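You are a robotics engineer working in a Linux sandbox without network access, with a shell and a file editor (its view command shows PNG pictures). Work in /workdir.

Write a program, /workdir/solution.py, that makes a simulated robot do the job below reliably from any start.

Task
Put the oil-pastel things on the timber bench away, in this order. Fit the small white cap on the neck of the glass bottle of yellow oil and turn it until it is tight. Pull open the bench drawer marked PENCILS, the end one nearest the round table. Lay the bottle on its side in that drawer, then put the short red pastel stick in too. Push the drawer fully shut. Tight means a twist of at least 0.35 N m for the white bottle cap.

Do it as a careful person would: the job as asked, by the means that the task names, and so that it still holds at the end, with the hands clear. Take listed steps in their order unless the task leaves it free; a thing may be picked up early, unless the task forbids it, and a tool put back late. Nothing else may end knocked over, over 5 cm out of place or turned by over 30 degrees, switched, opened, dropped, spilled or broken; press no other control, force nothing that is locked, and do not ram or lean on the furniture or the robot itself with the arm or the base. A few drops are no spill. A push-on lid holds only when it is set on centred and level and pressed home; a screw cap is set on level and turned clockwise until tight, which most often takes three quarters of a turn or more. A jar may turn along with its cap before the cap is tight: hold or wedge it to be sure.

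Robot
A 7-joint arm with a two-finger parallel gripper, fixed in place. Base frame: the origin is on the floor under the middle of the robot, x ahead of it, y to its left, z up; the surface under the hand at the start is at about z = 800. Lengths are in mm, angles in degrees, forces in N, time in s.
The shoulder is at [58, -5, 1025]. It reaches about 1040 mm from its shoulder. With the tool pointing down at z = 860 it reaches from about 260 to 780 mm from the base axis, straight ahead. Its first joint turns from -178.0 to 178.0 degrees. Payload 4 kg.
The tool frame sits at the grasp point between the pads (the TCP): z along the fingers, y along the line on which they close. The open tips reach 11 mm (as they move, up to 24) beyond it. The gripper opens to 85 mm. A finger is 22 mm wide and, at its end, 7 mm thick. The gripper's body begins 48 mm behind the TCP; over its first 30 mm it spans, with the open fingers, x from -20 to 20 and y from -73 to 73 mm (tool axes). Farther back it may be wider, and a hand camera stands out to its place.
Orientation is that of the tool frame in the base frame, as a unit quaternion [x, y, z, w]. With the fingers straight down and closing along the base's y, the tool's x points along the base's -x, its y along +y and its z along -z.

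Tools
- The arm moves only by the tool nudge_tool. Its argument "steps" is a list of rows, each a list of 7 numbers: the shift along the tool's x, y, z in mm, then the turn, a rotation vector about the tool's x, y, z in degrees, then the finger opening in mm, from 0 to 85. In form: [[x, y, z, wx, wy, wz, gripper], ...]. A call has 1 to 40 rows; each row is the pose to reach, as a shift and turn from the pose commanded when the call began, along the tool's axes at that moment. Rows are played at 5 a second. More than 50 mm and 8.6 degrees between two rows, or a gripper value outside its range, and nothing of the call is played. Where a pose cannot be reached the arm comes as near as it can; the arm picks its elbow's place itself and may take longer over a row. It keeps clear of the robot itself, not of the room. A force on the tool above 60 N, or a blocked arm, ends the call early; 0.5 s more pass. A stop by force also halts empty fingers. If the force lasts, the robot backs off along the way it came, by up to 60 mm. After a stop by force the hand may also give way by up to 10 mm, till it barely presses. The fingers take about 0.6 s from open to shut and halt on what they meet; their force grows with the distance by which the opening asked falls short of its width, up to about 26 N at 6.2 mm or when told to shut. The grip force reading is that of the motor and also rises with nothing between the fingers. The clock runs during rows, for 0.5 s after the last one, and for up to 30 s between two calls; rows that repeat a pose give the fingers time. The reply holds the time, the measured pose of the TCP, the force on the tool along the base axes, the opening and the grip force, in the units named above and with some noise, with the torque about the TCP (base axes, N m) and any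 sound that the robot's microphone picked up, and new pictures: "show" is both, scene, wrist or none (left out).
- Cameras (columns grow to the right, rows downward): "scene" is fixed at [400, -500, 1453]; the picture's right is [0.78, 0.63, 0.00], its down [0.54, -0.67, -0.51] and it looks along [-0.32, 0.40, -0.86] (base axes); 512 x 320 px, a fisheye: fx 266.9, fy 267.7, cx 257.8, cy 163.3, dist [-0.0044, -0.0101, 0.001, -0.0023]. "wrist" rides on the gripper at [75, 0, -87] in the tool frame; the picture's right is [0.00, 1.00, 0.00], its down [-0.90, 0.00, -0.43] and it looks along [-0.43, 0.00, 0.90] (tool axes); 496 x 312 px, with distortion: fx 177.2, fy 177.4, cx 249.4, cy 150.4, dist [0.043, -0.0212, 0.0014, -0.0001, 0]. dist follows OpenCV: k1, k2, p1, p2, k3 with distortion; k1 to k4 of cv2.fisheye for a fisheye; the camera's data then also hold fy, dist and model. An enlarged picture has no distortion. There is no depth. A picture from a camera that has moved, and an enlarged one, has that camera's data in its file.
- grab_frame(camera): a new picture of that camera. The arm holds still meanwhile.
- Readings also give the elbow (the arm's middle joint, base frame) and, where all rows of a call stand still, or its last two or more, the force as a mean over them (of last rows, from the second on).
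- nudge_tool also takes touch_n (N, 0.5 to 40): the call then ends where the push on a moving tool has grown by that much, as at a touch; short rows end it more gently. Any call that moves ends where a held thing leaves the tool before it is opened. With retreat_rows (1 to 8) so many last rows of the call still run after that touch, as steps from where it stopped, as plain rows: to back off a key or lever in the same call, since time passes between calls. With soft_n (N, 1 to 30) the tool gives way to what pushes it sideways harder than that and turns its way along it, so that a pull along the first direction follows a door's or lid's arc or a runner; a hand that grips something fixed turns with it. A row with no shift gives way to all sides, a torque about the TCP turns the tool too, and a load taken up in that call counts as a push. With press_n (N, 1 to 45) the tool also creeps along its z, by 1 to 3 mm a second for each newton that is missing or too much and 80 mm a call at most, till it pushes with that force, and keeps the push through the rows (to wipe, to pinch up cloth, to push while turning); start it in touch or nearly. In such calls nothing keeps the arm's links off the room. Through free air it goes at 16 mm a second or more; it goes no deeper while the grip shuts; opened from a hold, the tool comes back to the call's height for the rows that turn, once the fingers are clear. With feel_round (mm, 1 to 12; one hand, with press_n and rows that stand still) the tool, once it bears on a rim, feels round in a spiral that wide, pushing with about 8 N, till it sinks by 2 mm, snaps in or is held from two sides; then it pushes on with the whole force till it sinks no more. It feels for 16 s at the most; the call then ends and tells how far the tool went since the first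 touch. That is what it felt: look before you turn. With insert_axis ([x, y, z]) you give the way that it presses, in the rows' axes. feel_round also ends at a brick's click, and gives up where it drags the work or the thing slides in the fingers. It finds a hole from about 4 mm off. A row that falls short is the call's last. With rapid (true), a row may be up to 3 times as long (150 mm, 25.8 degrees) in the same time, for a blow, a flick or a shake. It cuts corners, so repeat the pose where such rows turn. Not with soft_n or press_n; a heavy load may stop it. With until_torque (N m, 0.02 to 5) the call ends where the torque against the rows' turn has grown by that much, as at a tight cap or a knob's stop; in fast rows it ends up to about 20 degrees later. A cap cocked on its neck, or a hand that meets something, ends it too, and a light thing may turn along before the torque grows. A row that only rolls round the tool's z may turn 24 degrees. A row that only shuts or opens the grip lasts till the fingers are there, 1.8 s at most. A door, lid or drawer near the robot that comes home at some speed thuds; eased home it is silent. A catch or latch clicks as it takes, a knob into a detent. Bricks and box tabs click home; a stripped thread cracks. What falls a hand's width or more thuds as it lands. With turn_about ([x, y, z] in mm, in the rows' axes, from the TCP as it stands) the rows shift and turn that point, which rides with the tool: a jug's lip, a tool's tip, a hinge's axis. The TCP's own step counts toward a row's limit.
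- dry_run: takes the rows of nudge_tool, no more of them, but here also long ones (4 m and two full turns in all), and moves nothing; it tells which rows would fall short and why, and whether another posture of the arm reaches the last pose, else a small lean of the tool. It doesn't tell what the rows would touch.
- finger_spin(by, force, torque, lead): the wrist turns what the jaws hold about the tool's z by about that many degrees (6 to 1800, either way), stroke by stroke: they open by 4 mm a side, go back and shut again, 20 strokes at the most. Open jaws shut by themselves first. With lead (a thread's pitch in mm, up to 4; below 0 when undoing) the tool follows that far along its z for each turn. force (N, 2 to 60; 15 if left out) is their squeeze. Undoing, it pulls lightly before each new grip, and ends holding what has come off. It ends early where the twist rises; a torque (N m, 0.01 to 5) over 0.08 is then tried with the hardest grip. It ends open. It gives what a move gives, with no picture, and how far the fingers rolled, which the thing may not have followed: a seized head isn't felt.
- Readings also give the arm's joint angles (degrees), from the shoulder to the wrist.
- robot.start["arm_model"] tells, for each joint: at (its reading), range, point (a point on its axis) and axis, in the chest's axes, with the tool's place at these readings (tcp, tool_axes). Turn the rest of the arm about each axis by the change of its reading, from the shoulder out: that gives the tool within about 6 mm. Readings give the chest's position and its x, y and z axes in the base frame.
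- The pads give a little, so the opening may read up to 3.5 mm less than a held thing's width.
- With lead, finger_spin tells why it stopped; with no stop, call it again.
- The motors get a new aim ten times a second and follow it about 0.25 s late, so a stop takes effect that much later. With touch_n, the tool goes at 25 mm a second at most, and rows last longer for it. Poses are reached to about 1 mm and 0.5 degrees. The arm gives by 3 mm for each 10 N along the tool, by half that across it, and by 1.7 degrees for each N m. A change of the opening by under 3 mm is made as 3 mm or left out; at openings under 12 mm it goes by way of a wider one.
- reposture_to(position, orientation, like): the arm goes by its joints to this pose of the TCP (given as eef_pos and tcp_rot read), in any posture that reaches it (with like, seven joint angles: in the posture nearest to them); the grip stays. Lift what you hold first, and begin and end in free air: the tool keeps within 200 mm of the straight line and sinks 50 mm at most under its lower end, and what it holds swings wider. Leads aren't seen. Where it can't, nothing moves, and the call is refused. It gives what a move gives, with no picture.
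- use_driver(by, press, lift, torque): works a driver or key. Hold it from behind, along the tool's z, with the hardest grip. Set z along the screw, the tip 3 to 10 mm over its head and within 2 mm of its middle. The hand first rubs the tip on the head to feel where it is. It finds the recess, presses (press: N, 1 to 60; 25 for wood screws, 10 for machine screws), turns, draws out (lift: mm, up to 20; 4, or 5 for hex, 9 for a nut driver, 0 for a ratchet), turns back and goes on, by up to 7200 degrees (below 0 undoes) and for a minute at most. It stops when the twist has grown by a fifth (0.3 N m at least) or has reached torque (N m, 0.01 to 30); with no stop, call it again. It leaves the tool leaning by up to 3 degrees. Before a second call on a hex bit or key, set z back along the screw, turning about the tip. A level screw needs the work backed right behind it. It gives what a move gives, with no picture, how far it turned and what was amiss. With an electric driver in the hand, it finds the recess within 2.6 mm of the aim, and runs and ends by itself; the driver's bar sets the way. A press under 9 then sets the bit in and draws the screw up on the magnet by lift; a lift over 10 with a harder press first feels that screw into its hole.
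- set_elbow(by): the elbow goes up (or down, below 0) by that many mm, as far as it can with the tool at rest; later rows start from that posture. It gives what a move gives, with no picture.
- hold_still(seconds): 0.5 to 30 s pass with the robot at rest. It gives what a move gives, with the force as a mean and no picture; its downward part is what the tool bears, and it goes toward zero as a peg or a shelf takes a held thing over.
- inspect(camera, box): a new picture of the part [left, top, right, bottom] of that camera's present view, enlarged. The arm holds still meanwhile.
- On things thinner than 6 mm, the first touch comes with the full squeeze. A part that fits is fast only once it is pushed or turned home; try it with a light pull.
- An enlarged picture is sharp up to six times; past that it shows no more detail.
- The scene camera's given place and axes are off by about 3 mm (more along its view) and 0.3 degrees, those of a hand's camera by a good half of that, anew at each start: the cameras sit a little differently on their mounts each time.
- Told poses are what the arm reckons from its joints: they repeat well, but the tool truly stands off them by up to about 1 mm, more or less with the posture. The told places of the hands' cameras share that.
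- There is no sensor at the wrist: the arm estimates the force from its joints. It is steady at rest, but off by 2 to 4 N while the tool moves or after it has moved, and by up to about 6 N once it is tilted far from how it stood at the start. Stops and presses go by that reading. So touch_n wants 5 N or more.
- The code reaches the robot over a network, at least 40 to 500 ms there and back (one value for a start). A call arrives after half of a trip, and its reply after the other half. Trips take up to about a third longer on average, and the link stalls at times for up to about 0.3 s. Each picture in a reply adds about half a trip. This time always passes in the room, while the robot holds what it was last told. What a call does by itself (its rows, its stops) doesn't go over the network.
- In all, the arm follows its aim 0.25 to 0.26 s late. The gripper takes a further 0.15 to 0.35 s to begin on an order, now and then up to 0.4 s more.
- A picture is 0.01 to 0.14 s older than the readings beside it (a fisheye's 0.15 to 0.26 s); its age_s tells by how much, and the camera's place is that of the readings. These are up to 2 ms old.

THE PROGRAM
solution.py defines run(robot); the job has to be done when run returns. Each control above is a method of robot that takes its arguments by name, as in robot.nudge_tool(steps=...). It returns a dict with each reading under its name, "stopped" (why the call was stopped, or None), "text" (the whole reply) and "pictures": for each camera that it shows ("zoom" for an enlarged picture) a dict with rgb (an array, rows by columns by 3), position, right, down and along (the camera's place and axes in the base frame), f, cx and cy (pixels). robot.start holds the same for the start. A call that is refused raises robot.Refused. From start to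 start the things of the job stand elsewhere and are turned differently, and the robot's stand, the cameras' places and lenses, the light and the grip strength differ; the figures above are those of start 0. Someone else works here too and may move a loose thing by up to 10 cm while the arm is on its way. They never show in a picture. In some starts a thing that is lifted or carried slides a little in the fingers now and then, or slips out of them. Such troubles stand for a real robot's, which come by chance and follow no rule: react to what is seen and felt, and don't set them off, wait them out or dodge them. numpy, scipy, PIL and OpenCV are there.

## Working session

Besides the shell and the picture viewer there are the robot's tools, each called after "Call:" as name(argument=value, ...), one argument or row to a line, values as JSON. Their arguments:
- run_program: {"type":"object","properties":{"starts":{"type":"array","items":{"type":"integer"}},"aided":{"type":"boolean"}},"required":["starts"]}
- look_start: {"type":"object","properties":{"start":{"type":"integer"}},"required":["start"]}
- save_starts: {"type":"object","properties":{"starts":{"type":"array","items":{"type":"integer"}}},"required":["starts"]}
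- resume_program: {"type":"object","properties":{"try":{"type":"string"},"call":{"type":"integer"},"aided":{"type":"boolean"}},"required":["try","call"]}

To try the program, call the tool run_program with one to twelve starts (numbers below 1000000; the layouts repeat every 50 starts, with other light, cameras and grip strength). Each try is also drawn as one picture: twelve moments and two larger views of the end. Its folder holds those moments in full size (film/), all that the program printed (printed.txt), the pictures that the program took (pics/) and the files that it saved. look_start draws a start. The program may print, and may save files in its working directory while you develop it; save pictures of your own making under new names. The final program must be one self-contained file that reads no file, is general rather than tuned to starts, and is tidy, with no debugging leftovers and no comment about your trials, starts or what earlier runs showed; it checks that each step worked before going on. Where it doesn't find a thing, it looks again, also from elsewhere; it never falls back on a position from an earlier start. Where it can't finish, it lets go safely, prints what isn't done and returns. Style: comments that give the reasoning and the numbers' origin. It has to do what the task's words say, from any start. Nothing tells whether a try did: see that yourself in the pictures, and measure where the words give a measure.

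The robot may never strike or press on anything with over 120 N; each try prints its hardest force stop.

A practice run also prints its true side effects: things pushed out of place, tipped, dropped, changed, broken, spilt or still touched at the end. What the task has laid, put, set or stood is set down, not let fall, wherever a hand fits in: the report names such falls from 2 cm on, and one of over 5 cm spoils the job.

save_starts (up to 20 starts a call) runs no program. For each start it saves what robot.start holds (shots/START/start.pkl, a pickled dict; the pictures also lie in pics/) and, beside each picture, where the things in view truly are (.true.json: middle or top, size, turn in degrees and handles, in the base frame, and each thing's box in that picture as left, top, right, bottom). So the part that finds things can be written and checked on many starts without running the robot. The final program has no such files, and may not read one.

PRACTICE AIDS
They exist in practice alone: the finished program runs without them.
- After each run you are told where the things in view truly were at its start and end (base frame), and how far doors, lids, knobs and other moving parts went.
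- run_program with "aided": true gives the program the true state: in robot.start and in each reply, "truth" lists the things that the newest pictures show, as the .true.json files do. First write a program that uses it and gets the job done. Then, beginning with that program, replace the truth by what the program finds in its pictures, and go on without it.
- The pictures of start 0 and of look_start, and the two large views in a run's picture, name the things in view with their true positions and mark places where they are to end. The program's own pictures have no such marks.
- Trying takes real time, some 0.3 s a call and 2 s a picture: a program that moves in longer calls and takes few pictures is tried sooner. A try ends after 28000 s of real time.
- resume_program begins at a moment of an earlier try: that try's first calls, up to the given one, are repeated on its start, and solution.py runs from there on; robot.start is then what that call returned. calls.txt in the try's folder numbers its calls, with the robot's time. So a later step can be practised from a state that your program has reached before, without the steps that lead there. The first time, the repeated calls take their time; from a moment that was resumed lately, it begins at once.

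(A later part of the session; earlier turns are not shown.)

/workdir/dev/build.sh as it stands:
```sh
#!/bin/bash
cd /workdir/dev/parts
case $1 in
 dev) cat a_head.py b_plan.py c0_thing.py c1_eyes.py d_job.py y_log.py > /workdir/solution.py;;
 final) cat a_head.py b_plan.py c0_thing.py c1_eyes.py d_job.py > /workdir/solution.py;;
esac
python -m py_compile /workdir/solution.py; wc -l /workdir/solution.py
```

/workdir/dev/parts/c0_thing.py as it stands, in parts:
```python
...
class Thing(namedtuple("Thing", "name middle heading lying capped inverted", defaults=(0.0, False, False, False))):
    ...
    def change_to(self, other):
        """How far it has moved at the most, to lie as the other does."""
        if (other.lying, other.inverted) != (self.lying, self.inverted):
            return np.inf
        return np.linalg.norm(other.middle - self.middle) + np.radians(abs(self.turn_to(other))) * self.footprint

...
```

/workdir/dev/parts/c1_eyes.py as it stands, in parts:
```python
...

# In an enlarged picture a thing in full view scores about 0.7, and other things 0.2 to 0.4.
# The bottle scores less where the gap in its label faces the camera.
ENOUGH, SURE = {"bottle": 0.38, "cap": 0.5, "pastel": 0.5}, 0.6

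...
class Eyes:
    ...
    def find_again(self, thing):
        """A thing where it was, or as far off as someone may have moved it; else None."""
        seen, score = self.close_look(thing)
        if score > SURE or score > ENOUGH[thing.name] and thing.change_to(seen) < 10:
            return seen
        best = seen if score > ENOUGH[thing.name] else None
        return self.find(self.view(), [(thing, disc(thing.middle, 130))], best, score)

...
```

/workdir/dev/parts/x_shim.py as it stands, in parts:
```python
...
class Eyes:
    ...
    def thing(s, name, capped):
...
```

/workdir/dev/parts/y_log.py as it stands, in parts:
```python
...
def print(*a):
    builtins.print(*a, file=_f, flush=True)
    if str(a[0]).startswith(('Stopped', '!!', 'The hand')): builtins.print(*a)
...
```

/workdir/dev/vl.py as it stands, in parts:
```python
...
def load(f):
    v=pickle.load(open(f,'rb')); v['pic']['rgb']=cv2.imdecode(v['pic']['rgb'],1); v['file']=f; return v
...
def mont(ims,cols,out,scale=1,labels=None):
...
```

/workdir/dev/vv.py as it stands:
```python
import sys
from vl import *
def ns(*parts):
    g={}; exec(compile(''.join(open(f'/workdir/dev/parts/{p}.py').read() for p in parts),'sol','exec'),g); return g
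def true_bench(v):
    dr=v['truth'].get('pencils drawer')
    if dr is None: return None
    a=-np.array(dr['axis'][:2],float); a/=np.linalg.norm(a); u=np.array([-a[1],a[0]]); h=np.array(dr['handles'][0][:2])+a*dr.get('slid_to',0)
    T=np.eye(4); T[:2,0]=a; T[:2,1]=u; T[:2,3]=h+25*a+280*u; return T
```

```bash
cd /workdir/dev; cat parts/y_log.py; cat t25.py; ls /workdir/runs/037_start188/*.pkl | head -80
```

```text
# ================= DEV: logging
import sys, builtins, pickle, traceback
_f = open('log.txt', 'w')
def print(*a):
    builtins.print(*a, file=_f, flush=True)
    if str(a[0]).startswith(('Stopped', '!!', 'The hand')): builtins.print(*a)
JOB = [None]; TRUTH = {}; NPIC = [0]
NAMES = {"bottle": "linseed oil bottle", "cap": "white bottle cap", "pastel": "dark red pastel"}
class Log:
    def __init__(s, r): s.r = r; s.start = r.start; s.Refused = r.Refused; s.n = 0; s.d0 = 0
    def __getattr__(s, name):
        def call(**kw):
            st = []; f = sys._getframe(1)
            while f and f.f_code.co_name not in ('repeat', 'run', '_run'): st.append(f.f_code.co_name); f = f.f_back
            try: o = getattr(s.r, name)(**kw)
            except s.Refused as e: print('REFUSED', name, e); raise
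            s.n += 1
            where = '<'.join(x for x in st if x not in ('play', 'move', '<genexpr>', 'logged'))
            if 'eef_pos' in o:
                extra = [p for p in o['text'].split('\n') if p.split(':')[0] not in ('time', 'eef_pos', 'tcp_rot', 'force', 'moment', 'grip_width', 'grasp_force', 'joint angles', 'elbow', 'chest position', 'chest axes', "joints allow a turn about the tool's z of", 'truth')]
                print(s.n, f"t{o['time']:.0f}", where, 'p', o['eef_pos'], 'F', o['force'], 'M', o['moment'], 'w', o['grip_width'], o['grasp_force'], 'j', [round(j) for j in o['joint angles']], '|'.join(extra)[:400])
                if o['stopped'] and 'touch_n' not in kw: print('!! stop', s.n, where, o['stopped'])
            else:
                TRUTH.update({k['name']: k for k in o.get('truth') or []})
                j = JOB[0]; pic = dict(*o['pictures'].values()); pic['rgb'] = cv2.imencode('.jpg', pic['rgb'], [cv2.IMWRITE_JPEG_QUALITY, 97])[1]
                pickle.dump(dict(pic=pic, truth=dict(TRUTH), pose=j.hand.pose, width=j.hand.width, pulled=j.pulled, capped=j.capped, bench=j.bench, things={k: tuple(t) for k, t in j.things.items()}),
                            open(f'v{s.n:03d}_{[x for x in st if x != "logged"][1]}.pkl', 'wb'))
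                print(s.n, 'PIC', where)
            return o
        return call
def _wrap(owner, name, show):
    inner = owner[name] if isinstance(owner, dict) else getattr(owner, name)
    def logged(*a, **k):
        r = inner(*a, **k); show(r, *a); return r
    if isinstance(owner, dict): owner[name] = logged
    else: setattr(owner, name, logged)
def _err(t):
    k = TRUTH.get(NAMES[t.name]); return '' if k is None else f"err {(t.middle - k['centre'])[:2]} tilt {k.get('tilt')}"
_wrap(Eyes, 'close_look', lambda r, s, t: print('  LOOK', t.name, r[0].middle, round(float(r[0].heading)), 'lying' * r[0].lying + 'INVERTED' * bool(r[0].inverted), f'score {r[1]:.2f} change {t.change_to(r[0]):.1f}', _err(r[0])))
_wrap(Eyes, 'find_again', lambda r, s, t: (r is None or t.change_to(r) > 15) and print('!! again', t.name, t.middle, None if r is None else r.middle))
_wrap(Eyes, 'cap_and_neck', lambda r, s, c, b: print('  CAPNECK', r, 'from', c.middle, b.middle, [TRUTH.get(NAMES[n], {}).get('centre') for n in ('cap', 'bottle')]))
_wrap(Eyes, 'find_handle', lambda r, s, b, e: print('  HANDLE' if r is not None else '!! no handle', None if r is None else (r - e) @ b[:3, :3], JOB[0].pulled))
_wrap(globals(), 'fit_bench', lambda r, v, b: print('  BENCH', r[0][:2, 3], round(heading_of(r[0][:3, 0]), 1), round(r[1], 2)))
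_wrap(Job, 'tighten_cap', lambda r, s: print('  TORQUE' if r >= TIGHT else '!! torque', round(r, 2)))
_wrap(Eyes, 'sag', lambda r, s, t, g: print('  SAG' if abs(r) < 7 else '!! sag', r, t.middle))
_wrap(Job, 'let_go', lambda r, s: print('!! let go', s.hand.robot.n))
_wrap(Job, 'pick', lambda r, s, n, c, w: r is None and print('!! pick failed', n, s.hand.robot.n))
_wrap(Job, 'set_cap_on', lambda r, s, h: r or print('!! cap not on', s.hand.robot.n))
_Job = Job
class Job(_Job):
    def __init__(s, r): JOB[0] = s; _Job.__init__(s, r)
_run = run
def run(robot):
    np.set_printoptions(precision=1, suppress=True)
    _run(Log(robot))
from t6 import *
import sys
fs=[f for f in sorted(glob.glob(f'/workdir/runs/{sys.argv[1]}/v*{sys.argv[4] if len(sys.argv)>4 else ""}.pkl')) if int(sys.argv[2])<=int(f.split('/')[-1][1:4])<=int(sys.argv[3])]
mont([load(f)['pic']['rgb'] for f in fs],3 if len(fs)<10 else 4,'/workdir/view/m.png',0.9 if len(fs)<10 else 0.7,[f.split('/')[-1] for f in fs])
/workdir/runs/037_start188/v002_find_bench.pkl
/workdir/runs/037_start188/v004_find_bench.pkl
/workdir/runs/037_start188/v006_find_bench.pkl
/workdir/runs/037_start188/v008_find_bench.pkl
/workdir/runs/037_start188/v010_need.pkl
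/workdir/runs/037_start188/v011_close_look.pkl
/workdir/runs/037_start188/v012_close_look.pkl
/workdir/runs/037_start188/v013_close_look.pkl
/workdir/runs/037_start188/v014_close_look.pkl
/workdir/runs/037_start188/v016_need.pkl
/workdir/runs/037_start188/v017_close_look.pkl
/workdir/runs/037_start188/v018_close_look.pkl
/workdir/runs/037_start188/v019_close_look.pkl
/workdir/runs/037_start188/v021_need.pkl
/workdir/runs/037_start188/v022_close_look.pkl
/workdir/runs/037_start188/v023_close_look.pkl
/workdir/runs/037_start188/v024_close_look.pkl
/workdir/runs/037_start188/v026_need.pkl
/workdir/runs/037_start188/v027_close_look.pkl
/workdir/runs/037_start188/v028_close_look.pkl
/workdir/runs/037_start188/v029_close_look.pkl
/workdir/runs/037_start188/v031_need.pkl
/workdir/runs/037_start188/v032_close_look.pkl
/workdir/runs/037_start188/v033_close_look.pkl
/workdir/runs/037_start188/v034_close_look.pkl
/workdir/runs/037_start188/v036_need.pkl
/workdir/runs/037_start188/v037_need.pkl
/workdir/runs/037_start188/v038_need.pkl
/workdir/runs/037_start188/v039_close_look.pkl
/workdir/runs/037_start188/v040_need.pkl
/workdir/runs/037_start188/v041_close_look.pkl
/workdir/runs/037_start188/v042_close_look.pkl
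/workdir/runs/037_start188/v043_close_look.pkl
/workdir/runs/037_start188/v044_need.pkl
/workdir/runs/037_start188/v045_close_look.pkl
/workdir/runs/037_start188/v047_need.pkl
/workdir/runs/037_start188/v048_need.pkl
/workdir/runs/037_start188/v049_need.pkl
/workdir/runs/037_start188/v050_need.pkl
/workdir/runs/037_start188/v051_close_look.pkl
/workdir/runs/037_start188/v052_need.pkl
/workdir/runs/037_start188/v054_need.pkl
/workdir/runs/037_start188/v055_need.pkl
/workdir/runs/037_start188/v056_need.pkl
/workdir/runs/037_start188/v057_need.pkl
/workdir/runs/037_start188/v058_need.pkl
/workdir/runs/037_start188/v060_need.pkl
/workdir/runs/037_start188/v061_need.pkl
/workdir/runs/037_start188/v062_close_look.pkl
/workdir/runs/037_start188/v063_need.pkl
/workdir/runs/037_start188/v064_need.pkl
/workdir/runs/037_start188/v065_need.pkl
/workdir/runs/037_start188/v068_close_look.pkl
/workdir/runs/037_start188/v070_close_look.pkl
/workdir/runs/037_start188/v073_close_look.pkl
/workdir/runs/037_start188/v087_close_look.pkl
/workdir/runs/037_start188/v089_close_look.pkl
/workdir/runs/037_start188/v092_close_look.pkl
/workdir/runs/037_start188/v093_find_again.pkl
/workdir/runs/037_start188/v094_close_look.pkl
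/workdir/runs/037_start188/v098_need.pkl
/workdir/runs/037_start188/v099_close_look.pkl
/workdir/runs/037_start188/v100_close_look.pkl
/workdir/runs/037_start188/v101_close_look.pkl
/workdir/runs/037_start188/v103_need.pkl
/workdir/runs/037_start188/v104_close_look.pkl
/workdir/runs/037_start188/v105_close_look.pkl
/workdir/runs/037_start188/v106_close_look.pkl
/workdir/runs/037_start188/v108_need.pkl
/workdir/runs/037_start188/v109_close_look.pkl
/workdir/runs/037_start188/v110_close_look.pkl
/workdir/runs/037_start188/v111_close_look.pkl
/workdir/runs/037_start188/v113_need.pkl
/workdir/runs/037_start188/v114_close_look.pkl
/workdir/runs/037_start188/v115_close_look.pkl
/workdir/runs/037_start188/v116_close_look.pkl
/workdir/runs/037_start188/v118_need.pkl
/workdir/runs/037_start188/v119_close_look.pkl
/workdir/runs/037_start188/v120_close_look.pkl
/workdir/runs/037_start188/v122_need.pkl
```

```bash
cd /workdir/dev; grep -B1 "LOOK cap \[83" ../runs/037_start188/log.txt | grep -v "^--" | cut -c1-140; python - <<'E'
from t6 import *
d='/workdir/runs/037_start188/'
fs=[glob.glob(d+f'v{n:03d}*')[0] for n in (10,26,41,62,87,89,92,93)]
mont([load(f)['pic']['rgb'] for f in fs],3,'/workdir/view/m.png',0.9,[f.split('/')[-1] for f in fs])
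E
```

```text
19 PIC zoom<close_look<find<need<cap_bottle
  LOOK cap [838.  354.4 812. ] 0  score 0.22 change 27.2 
41 PIC zoom<close_look<find<need<cap_bottle
  LOOK cap [838.5 301.7 811.2] 0  score 0.50 change 0.4 
43 PIC zoom<close_look<find<need<cap_bottle
  LOOK cap [838.2 302.  810.5] 0  score 0.47 change 31.7 
62 PIC zoom<close_look<find<need<cap_bottle
  LOOK cap [839.2 299.7 810.8] 0  score 0.53 change 0.2 
87 PIC zoom<close_look<find_again<look_again<pick<move_on_bench<rearrange<cap_bottle
  LOOK cap [836.5 301.  812.2] 0  score 0.69 change 3.4 
89 PIC zoom<close_look<find_again<look_again<pick<move_on_bench<rearrange<cap_bottle
  LOOK cap [835.5 301.  811.8] 0  score 0.64 change 1.1 
92 PIC zoom<close_look<find_again<look_again<pick<move_on_bench<rearrange<cap_bottle
  LOOK cap [835.7 301.5 811.5] 0  score 0.50 change 0.6 
94 PIC zoom<close_look<find<find_again<look_again<pick<move_on_bench<rearrange<cap_bottle
  LOOK cap [835.7 301.2 811. ] 0  score 0.48 change 1.9 
106 PIC zoom<close_look<find<need<cap_bottle
  LOOK cap [836.8 303.2 810. ] 0  score 0.46 change 5.5 
109 PIC zoom<close_look<find<need<cap_bottle
  LOOK cap [839.8 301.1 811.2] 0  score 0.36 change 32.0 
127 PIC zoom<close_look<find<need<cap_bottle
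  LOOK cap [838.7 302.  810. ] 0  score 0.51 change 1.7 
129 PIC zoom<close_look<find<need<cap_bottle
  LOOK cap [838.4 302.  810.8] 0  score 0.49 change 31.2 
133 PIC zoom<close_look<find_again<look_again<pick<move_on_bench<rearrange<cap_bottle
  LOOK cap [836.2 301.2 812.5] 0  score 0.68 change 3.6 
135 PIC zoom<close_look<find_again<look_again<pick<move_on_bench<rearrange<cap_bottle
  LOOK cap [836.2 301.  812.5] 0  score 0.60 change 0.2 
138 PIC zoom<close_look<find_again<look_again<pick<move_on_bench<rearrange<cap_bottle
  LOOK cap [836.2 301.2 811.8] 0  score 0.49 change 0.8 
140 PIC zoom<close_look<find<find_again<look_again<pick<move_on_bench<rearrange<cap_bottle
  LOOK cap [836.  301.2 811.2] 0  score 0.49 change 2.0 
152 PIC zoom<close_look<find<need<cap_bottle
  LOOK cap [830.8 361.9 811.2] 0  score 0.22 change 16.5 
162 PIC zoom<close_look<find<need<cap_bottle
  LOOK cap [838.7 300.7 810.8] 0  score 0.57 change 35.1 
165 PIC zoom<close_look<find_again<look_again<pick<move_on_bench<rearrange<cap_bottle
  LOOK cap [836.4 300.9 813. ] 0  score 0.68 change 3.2 
167 PIC zoom<close_look<find_again<look_again<pick<move_on_bench<rearrange<cap_bottle
  LOOK cap [835.7 301.2 812.5] 0  score 0.65 change 0.9 
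170 PIC zoom<close_look<find_again<look_again<pick<move_on_bench<rearrange<cap_bottle
  LOOK cap [835.7 300.9 812.5] 0  score 0.51 change 0.2 
```

View /workdir/view/m.png

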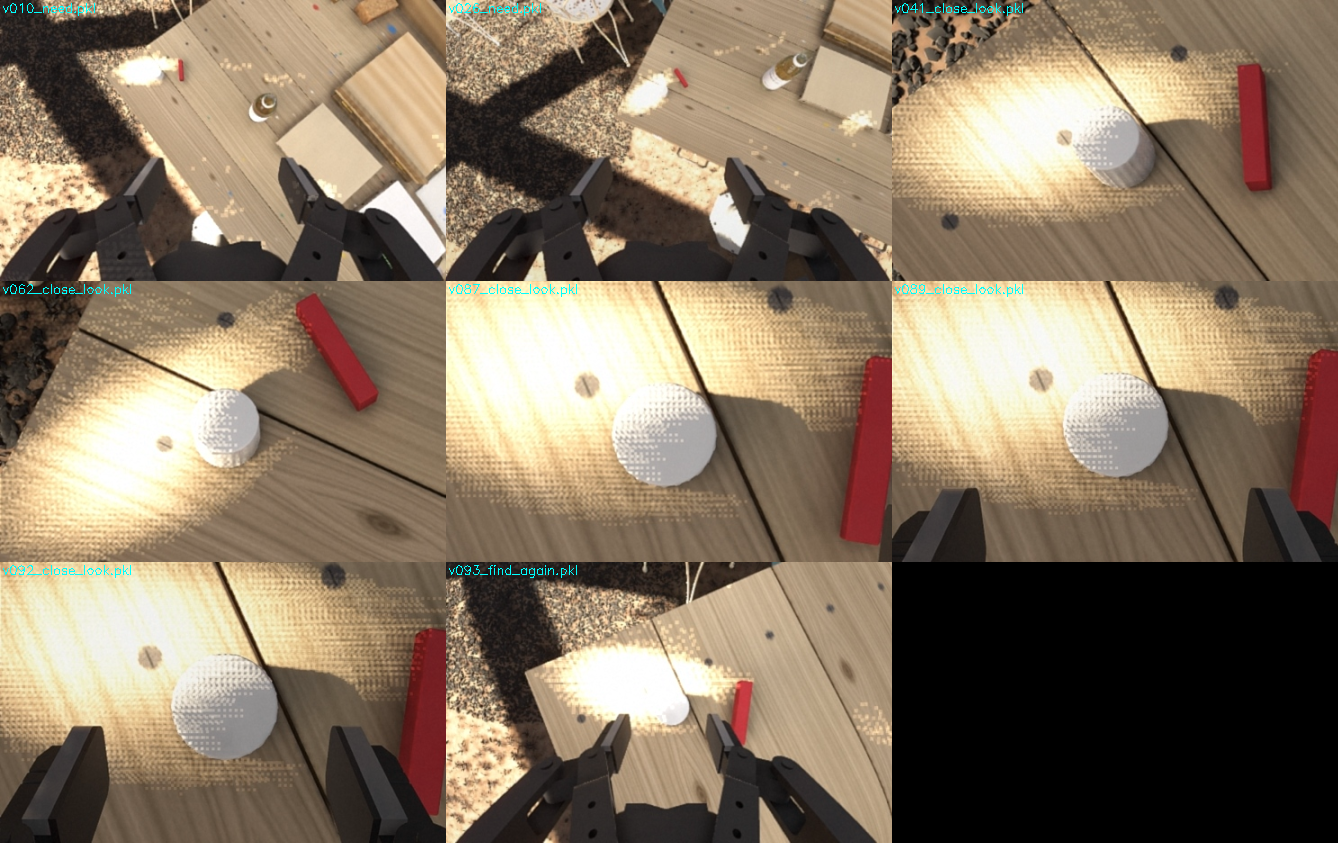

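```bash
cd /workdir/dev; cat > t37.py <<'E'
import glob,re,numpy as np
rows=[]
for d in sorted(glob.glob('/workdir/runs/03[0567]_*')+glob.glob('/workdir/runs/029_*')):
    L=open(d+'/log.txt').read().split('\n')
    looks=[]
    for i,l in enumerate(L):
        m=re.match(r'  LOOK (\w+) \[\s*(\S+)\s+(\S+)\s+(\S+)\s*\] (-?\d+) (\w*) score (\S+) change (\S+)',l)
        if m: looks.append((m[1],np.array([float(m[k]) for k in (2,3,4)]),m[6],float(m[7]),float(m[8]),L[i-1]))
    for name in ('cap','bottle','pastel'):
        mine=[k for k in looks if k[0]==name]
        picks=[k for k in mine if '<pick' in k[5]]
        if not picks: continue
        true=picks[0][1]
        for k in mine:
            if '<pick' in k[5]: break
            rows.append((name,np.linalg.norm((k[1]-true)[:2])<10,k[2],k[3],d.split('/')[-1],k[5].split()[0]))
        for k in picks: rows.append((name,'pick',k[2],k[3],d.split('/')[-1],k[5].split()[0],k[4]))
for name in ('cap','bottle','pastel'):
    for ok in (True,False,'pick'):
        for st in ('','lying','INVERTED'):
            r=sorted([x for x in rows if x[0]==name and x[1]==ok and x[2]==st],key=lambda x:x[3])
            if r: print(name,ok,st,len(r),[x[3:] for x in (r[:6] if ok else r[-6:])])
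E
python t37.py
```

```text
cap True  60 [(0.47, '037_start188', '43'), (0.5, '037_start188', '41'), (0.53, '036_start188', '40'), (0.53, '037_start188', '62'), (0.63, '029_start156', '11'), (0.63, '036_start186', '13')]
cap False  7 [(0.23, '037_start188', '29'), (0.24, '036_start188', '18'), (0.25, '037_start188', '17'), (0.27, '036_start188', '23'), (0.3, '029_start152', '13'), (0.35, '036_start188', '25')]
cap False lying 26 [(0.38, '037_start188', '45'), (0.39, '037_start188', '13'), (0.39, '037_start188', '22'), (0.39, '037_start188', '39'), (0.39, '037_start188', '42'), (0.4, '037_start188', '33')]
cap pick  288 [(0.48, '036_start188', '69', 0.8), (0.48, '037_start188', '94', 1.9), (0.49, '037_start188', '138', 0.8), (0.49, '037_start188', '140', 2.0), (0.5, '037_start188', '92', 0.6), (0.51, '036_start188', '71', 0.9)]
cap pick lying 1 [(0.33, '037_start188', '141', inf)]
bottle True  61 [(0.44, '035_start169', '11'), (0.49, '030_start165', '11'), (0.56, '030_start166', '14'), (0.58, '029_start157', '12'), (0.58, '036_start185', '12'), (0.58, '037_start157', '12')]
bottle False  18 [(0.25, '035_start169', '12'), (0.27, '030_start166', '15'), (0.27, '037_start157', '14'), (0.28, '030_start165', '13'), (0.65, '036_start184', '12'), (0.66, '036_start184', '29')]
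bottle pick  349 [(0.37, '030_start164', '105', 2.0), (0.41, '030_start159', '117', 1.7), (0.43, '029_start139', '127', 0.9), (0.43, '036_start200', '118', 1.1), (0.44, '029_start139', '124', 2.0), (0.44, '029_start152', '20', 1.7)]
pastel True lying 64 [(0.4, '030_start157', '16'), (0.5, '030_start157', '19'), (0.5, '030_start157', '20'), (0.56, '035_start173', '14'), (0.56, '035_start173', '15'), (0.56, '035_start173', '16')]
pastel pick lying 288 [(0.64, '029_start155', '52', 1.4), (0.64, '029_start155', '70', 2.2), (0.64, '029_start155', '87', 1.4), (0.64, '029_start155', '105', 2.0), (0.64, '029_start155', '123', 2.2), (0.64, '029_start155', '142', 1.0)]
```

```bash
cd /workdir/runs; grep -B1 "LOOK bottle" 036_start184/log.txt | grep -v "^--" | cut -c1-140; grep -B1 "LOOK bottle" 030_start164/log.txt | grep -v "^--" | cut -c1-140
```

```text
12 PIC zoom<close_look<find<need<cap_bottle
  LOOK bottle [601.5 316.6 870.8] 0  score 0.65 change 1.8 
29 PIC zoom<close_look<find_again<look_again<cap_bottle
  LOOK bottle [601.  316.1 871.2] 0  score 0.66 change 0.9 
128 PIC zoom<close_look<find_again<look_again<pick<lay_bottle
  LOOK bottle [593.5 309.1 872.8] 0  score 0.66 change 10.3 
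130 PIC zoom<close_look<find_again<look_again<pick<lay_bottle
  LOOK bottle [593.5 308.8 873. ] 0  score 0.61 change 0.4 
133 PIC zoom<close_look<find_again<look_again<pick<lay_bottle
  LOOK bottle [593.  308.3 873. ] 0  score 0.60 change 0.7 
149 PIC zoom<close_look<find_again<lay_bottle
  LOOK bottle [591.5  53.5 667. ] 75 lying score 0.77 change 2.8 
11 PIC zoom<close_look<find<need<cap_bottle
  LOOK bottle [902.9 -68.3 870.8] 0  score 0.64 change 1.5 
16 PIC zoom<close_look<find_again<look_again<pick<bring_near<rearrange<cap_bottle
  LOOK bottle [900.2 -69.3 871.5] 0  score 0.63 change 3.0 
18 PIC zoom<close_look<find_again<look_again<pick<bring_near<rearrange<cap_bottle
  LOOK bottle [899.4 -69.8 872.5] 0  score 0.60 change 1.3 
21 PIC zoom<close_look<find_again<look_again<pick<bring_near<rearrange<cap_bottle
  LOOK bottle [899.4 -70.1 872.8] 0  score 0.60 change 0.4 
47 PIC zoom<close_look<find_again<look_again<cap_bottle
  LOOK bottle [696.8 -87.6 871.2] 27  score 0.68 change 2.1 
100 PIC zoom<close_look<find_again<look_again<pick<lay_bottle
  LOOK bottle [694.1 -91.1 873.2] 27  score 0.59 change 4.9 
102 PIC zoom<close_look<find_again<look_again<pick<lay_bottle
  LOOK bottle [694.6 -91.1 874.2] 27  score 0.51 change 1.1 
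105 PIC zoom<close_look<find_again<look_again<pick<lay_bottle
  LOOK bottle [696.6 -90.9 874.2] 27  score 0.37 change 2.0 
107 PIC zoom<close_look<find<find_again<look_again<pick<lay_bottle
  LOOK bottle [694.1 -91.6 875. ] 27  score 0.51 change 3.3 
108 PIC zoom<close_look<find<find_again<look_again<pick<lay_bottle
  LOOK bottle [694.1 -91.6 875. ] 27  score 0.52 change 3.3 
122 PIC zoom<close_look<find_again<lay_bottle
  LOOK bottle [ 526.4 -517.2  667. ] 44 lying score 0.66 change 6.0 
```

```bash
cd /workdir/dev; python - <<'E'
p='/workdir/dev/parts/c1_eyes.py'
s=open(p).read()
old='''# In an enlarged picture a thing in full view scores about 0.7, and other things 0.2 to 0.4.
# The bottle scores less where the gap in its label faces the camera.
ENOUGH, SURE = {"bottle": 0.38, "cap": 0.5, "pastel": 0.5}, 0.6'''
new='''# In an enlarged picture a thing in full view scores about 0.7, and other things 0.2 to 0.4.  The bottle
# scores less where the gap in its label faces the camera, the cap where the sun bleaches the wood.
ENOUGH, SURE = {"bottle": 0.38, "cap": 0.44, "pastel": 0.48}, 0.6'''
assert old in s
s=s.replace(old,new)
old='''        if score > SURE or score > ENOUGH[thing.name] and thing.change_to(seen) < 10:
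'''
new='''        # A poorer fit will do where it is at the very place.
        if score > SURE or score > 0.85 * ENOUGH[thing.name] and thing.change_to(seen) < 10:
'''
assert old in s
s=s.replace(old,new)
open(p,'w').write(s)
E
./build.sh dev
```

```text
1694 /workdir/solution.py
```

Call:
run_program(
  starts=[209,210,211,212,213,214,215,216,217,218,219,220],
)

```text
start 209: the program ran to its end; ended at 390 s after 215 calls; force stops 0; side effects: none; picture: runs/038_start209/film.png
truly, at the start (base frame, mm): linseed oil bottle middle [808.0, -247.0, 871.0], turned -95.0 degrees; pencils drawer middle [753.0, -304.0, 670.0], slid to 0.0 (shut 0.0, open 340.0); dark red pastel middle [694.0, -443.0, 806.0], turned 121.0 degrees
truly, at the end (base frame, mm): pencils drawer middle [753.0, -304.0, 670.0], slid to 0.0 (shut 0.0, open 340.0)
truly, parts that move: pencils drawer slides from 0 (shut) to 340 (open) mm: 0 at the start, 0 to 299.1 on the way, 0 at the end; rags drawer slides from 0 (shut) to 340 (open) mm: 0 at the start, 0 to 0 on the way, 0 at the end

start 210: the program ran to its end; ended at 289 s after 153 calls; force stops 0; side effects: none; picture: runs/038_start210/film.png
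truly, at the start (base frame, mm): linseed oil bottle middle [575.0, 255.0, 871.0], turned -150.0 degrees; pencils drawer middle [728.0, 329.0, 670.0], slid to 0.0 (shut 0.0, open 340.0); dark red pastel middle [766.0, 329.0, 806.0], turned 150.0 degrees
truly, at the end (base frame, mm): pencils drawer middle [728.0, 329.0, 670.0], slid to 0.0 (shut 0.0, open 340.0)
truly, parts that move: pencils drawer slides from 0 (shut) to 340 (open) mm: 0 at the start, 0 to 298.2 on the way, 0 at the end; rags drawer slides from 0 (shut) to 340 (open) mm: 0 at the start, 0 to 0 on the way, 0 at the end

start 211: the program ran to its end; ended at 370 s after 195 calls; force stops 0; side effects: none; picture: runs/038_start211/film.png
truly, at the start (base frame, mm): linseed oil bottle middle [765.0, 480.0, 871.0], turned -36.0 degrees; pencils drawer middle [647.0, 317.0, 670.0], slid to 0.0 (shut 0.0, open 340.0); dark red pastel middle [615.0, 337.0, 806.0], turned 10.0 degrees
truly, at the end (base frame, mm): pencils drawer middle [647.0, 317.0, 670.0], slid to 0.0 (shut 0.0, open 340.0)
truly, parts that move: pencils drawer slides from 0 (shut) to 340 (open) mm: 0 at the start, 0 to 278.7 on the way, 0 at the end; rags drawer slides from 0 (shut) to 340 (open) mm: 0 at the start, 0 to 0 on the way, 0 at the end
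!! torque 0.35
!! again bottle [320.  267.9 667. ] [317.  277.9 667. ]

start 212: the program ran to its end; ended at 341 s after 177 calls; force stops 0; side effects: none; picture: runs/038_start212/film.png
truly, at the start (base frame, mm): linseed oil bottle middle [618.0, 584.0, 871.0], turned -130.0 degrees; pencils drawer middle [728.0, 328.0, 670.0], slid to 0.0 (shut 0.0, open 340.0); dark red pastel middle [602.0, 221.0, 806.0], turned 53.0 degrees; white bottle cap middle [552.0, 410.0, 811.0], turned -45.0 degrees
truly, at the end (base frame, mm): pencils drawer middle [728.0, 328.0, 670.0], slid to 0.0 (shut 0.0, open 340.0)
truly, parts that move: pencils drawer slides from 0 (shut) to 340 (open) mm: 0 at the start, 0 to 299.7 on the way, 0 at the end; rags drawer slides from 0 (shut) to 340 (open) mm: 0 at the start, 0 to 0 on the way, 0 at the end

start 213: the program ran to its end; ended at 369 s after 175 calls; force stops 0; side effects: none; picture: runs/038_start213/film.png
truly, at the start (base frame, mm): linseed oil bottle middle [853.0, -26.0, 871.0], turned 48.0 degrees; pencils drawer middle [799.0, -308.0, 670.0], slid to 0.0 (shut 0.0, open 340.0); dark red pastel middle [820.0, -213.0, 806.0], turned 134.0 degrees
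truly, at the end (base frame, mm): pencils drawer middle [799.0, -308.0, 670.0], slid to 0.0 (shut 0.0, open 340.0)
truly, parts that move: pencils drawer slides from 0 (shut) to 340 (open) mm: 0 at the start, 0 to 295.4 on the way, 0 at the end; rags drawer slides from 0 (shut) to 340 (open) mm: 0 at the start, 0 to 0 on the way, 0 at the end

start 214: the program ran to its end; ended at 324 s after 149 calls; force stops 0; side effects: none; picture: runs/038_start214/film.png
truly, at the start (base frame, mm): linseed oil bottle middle [902.0, -71.0, 871.0], turned 140.0 degrees; pencils drawer middle [799.0, -308.0, 670.0], slid to 0.0 (shut 0.0, open 340.0); dark red pastel middle [682.0, -277.0, 806.0], turned -95.0 degrees
truly, at the end (base frame, mm): pencils drawer middle [799.0, -308.0, 670.0], slid to -0.0 (shut 0.0, open 340.0)
truly, parts that move: pencils drawer slides from 0 (shut) to 340 (open) mm: 0 at the start, 0 to 296 on the way, -0 at the end; rags drawer slides from 0 (shut) to 340 (open) mm: 0 at the start, 0 to 0 on the way, 0 at the end

start 215: the program ran to its end; ended at 579 s after 314 calls; force stops 0; side effects: none; picture: runs/038_start215/film.png
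truly, at the start (base frame, mm): linseed oil bottle middle [591.0, -234.0, 871.0], turned 172.0 degrees; pencils drawer middle [697.0, -233.0, 670.0], slid to 0.0 (shut 0.0, open 340.0); dark red pastel middle [812.0, -126.0, 806.0], turned 171.0 degrees
truly, at the end (base frame, mm): pencils drawer middle [697.0, -233.0, 670.0], slid to -0.0 (shut 0.0, open 340.0)
truly, parts that move: pencils drawer slides from 0 (shut) to 340 (open) mm: 0 at the start, 0 to 299.7 on the way, -0 at the end; rags drawer slides from 0 (shut) to 340 (open) mm: 0 at the start, 0 to 0 on the way, 0 at the end
!! stop 27 go<cap_bottle stopped in row 6: the held thing left the tool; the commanded pose is now the measured one
!! let go 31
!! stop 100 go<cap_bottle stopped in row 11: the held thing left the tool; the commanded pose is now the measured one
!! let go 104
!! stop 258 grip<pick<move_on_bench<rearrange<put_pastel stopped in row 3: the held thing left the tool; the commanded pose is now the measured one
!! pick failed pastel 261
!! again pastel [ 812.2 -127.7  806. ] [ 821.2 -109.7  806. ]

start 216: the program ran to its end; ended at 338 s after 189 calls; force stops 0; side effects: none; picture: runs/038_start216/film.png
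truly, at the start (base frame, mm): linseed oil bottle middle [153.0, 981.0, 871.0], turned 9.0 degrees; pencils drawer middle [233.0, 697.0, 670.0], slid to 0.0 (shut 0.0, open 340.0); dark red pastel middle [202.0, 859.0, 806.0], turned -107.0 degrees; white bottle cap middle [50.0, 630.0, 811.0], turned 0.0 degrees
truly, at the end (base frame, mm): pencils drawer middle [233.0, 697.0, 670.0], slid to 0.0 (shut 0.0, open 340.0)
truly, parts that move: pencils drawer slides from 0 (shut) to 340 (open) mm: 0 at the start, 0 to 267.7 on the way, 0 at the end; rags drawer slides from 0 (shut) to 340 (open) mm: 0 at the start, 0 to 0 on the way, 0 at the end
!! no handle None 0.0
!! no handle None 0.0
!! no handle None 0.0
!! no handle None 2.2988764088850644

start 217: the program ran to its end; ended at 314 s after 169 calls; force stops 0; side effects: none; picture: runs/038_start217/film.png
truly, at the start (base frame, mm): linseed oil bottle middle [803.0, 360.0, 871.0], turned -27.0 degrees; pencils drawer middle [747.0, 417.0, 670.0], slid to 0.0 (shut 0.0, open 340.0); dark red pastel middle [646.0, 532.0, 806.0], turned -67.0 degrees
truly, at the end (base frame, mm): pencils drawer middle [747.0, 417.0, 670.0], slid to -0.0 (shut 0.0, open 340.0)
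truly, parts that move: pencils drawer slides from 0 (shut) to 340 (open) mm: 0 at the start, 0 to 295.8 on the way, -0 at the end; rags drawer slides from 0 (shut) to 340 (open) mm: 0 at the start, 0 to 0 on the way, 0 at the end

start 218: the program ran to its end; ended at 362 s after 177 calls; force stops 0; side effects: none; picture: runs/038_start218/film.png
truly, at the start (base frame, mm): linseed oil bottle middle [618.0, 639.0, 871.0], turned -6.0 degrees; pencils drawer middle [728.0, 399.0, 670.0], slid to 0.0 (shut 0.0, open 340.0); dark red pastel middle [954.0, 420.0, 806.0], turned 110.0 degrees
truly, at the end (base frame, mm): pencils drawer middle [728.0, 399.0, 670.0], slid to -0.0 (shut 0.0, open 340.0)
truly, parts that move: pencils drawer slides from 0 (shut) to 340 (open) mm: 0 at the start, 0 to 298.2 on the way, -0 at the end; rags drawer slides from 0 (shut) to 340 (open) mm: 0 at the start, 0 to 0 on the way, 0 at the end; easel board turns from 0 (shut) to 65 (open) degrees: -0 at the start, -0 to -0 on the way, -0 at the end

start 219: the program ran to its end; ended at 335 s after 172 calls; force stops 0; side effects: none; picture: runs/038_start219/film.png
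truly, at the start (base frame, mm): pencils drawer middle [747.0, -183.0, 670.0], slid to 0.0 (shut 0.0, open 340.0); dark red pastel middle [823.0, -211.0, 806.0], turned 137.0 degrees
truly, at the end (base frame, mm): pencils drawer middle [747.0, -183.0, 670.0], slid to -0.0 (shut 0.0, open 340.0)
truly, parts that move: pencils drawer slides from 0 (shut) to 340 (open) mm: 0 at the start, 0 to 299.2 on the way, -0 at the end; rags drawer slides from 0 (shut) to 340 (open) mm: 0 at the start, 0 to 0 on the way, 0 at the end

start 220: the program ran to its end; ended at 412 s after 234 calls; force stops 0; side effects: none; picture: runs/038_start220/film.png
truly, at the start (base frame, mm): linseed oil bottle middle [374.0, -834.0, 871.0], turned -77.0 degrees; pencils drawer middle [368.0, -647.0, 670.0], slid to 0.0 (shut 0.0, open 340.0); dark red pastel middle [390.0, -689.0, 806.0], turned 95.0 degrees
truly, at the end (base frame, mm): pencils drawer middle [368.0, -647.0, 670.0], slid to -0.0 (shut 0.0, open 340.0)
truly, parts that move: pencils drawer slides from 0 (shut) to 340 (open) mm: 0 at the start, 0 to 297 on the way, -0 at the end; rags drawer slides from 0 (shut) to 340 (open) mm: 0 at the start, 0 to 0 on the way, 0 at the end; easel board turns from 0 (shut) to 65 (open) degrees: -0 at the start, -0 to -0 on the way, -0 at the end
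!! again bottle [ 216.  -608.   873.5] [ 204.  -596.3  873. ]
```

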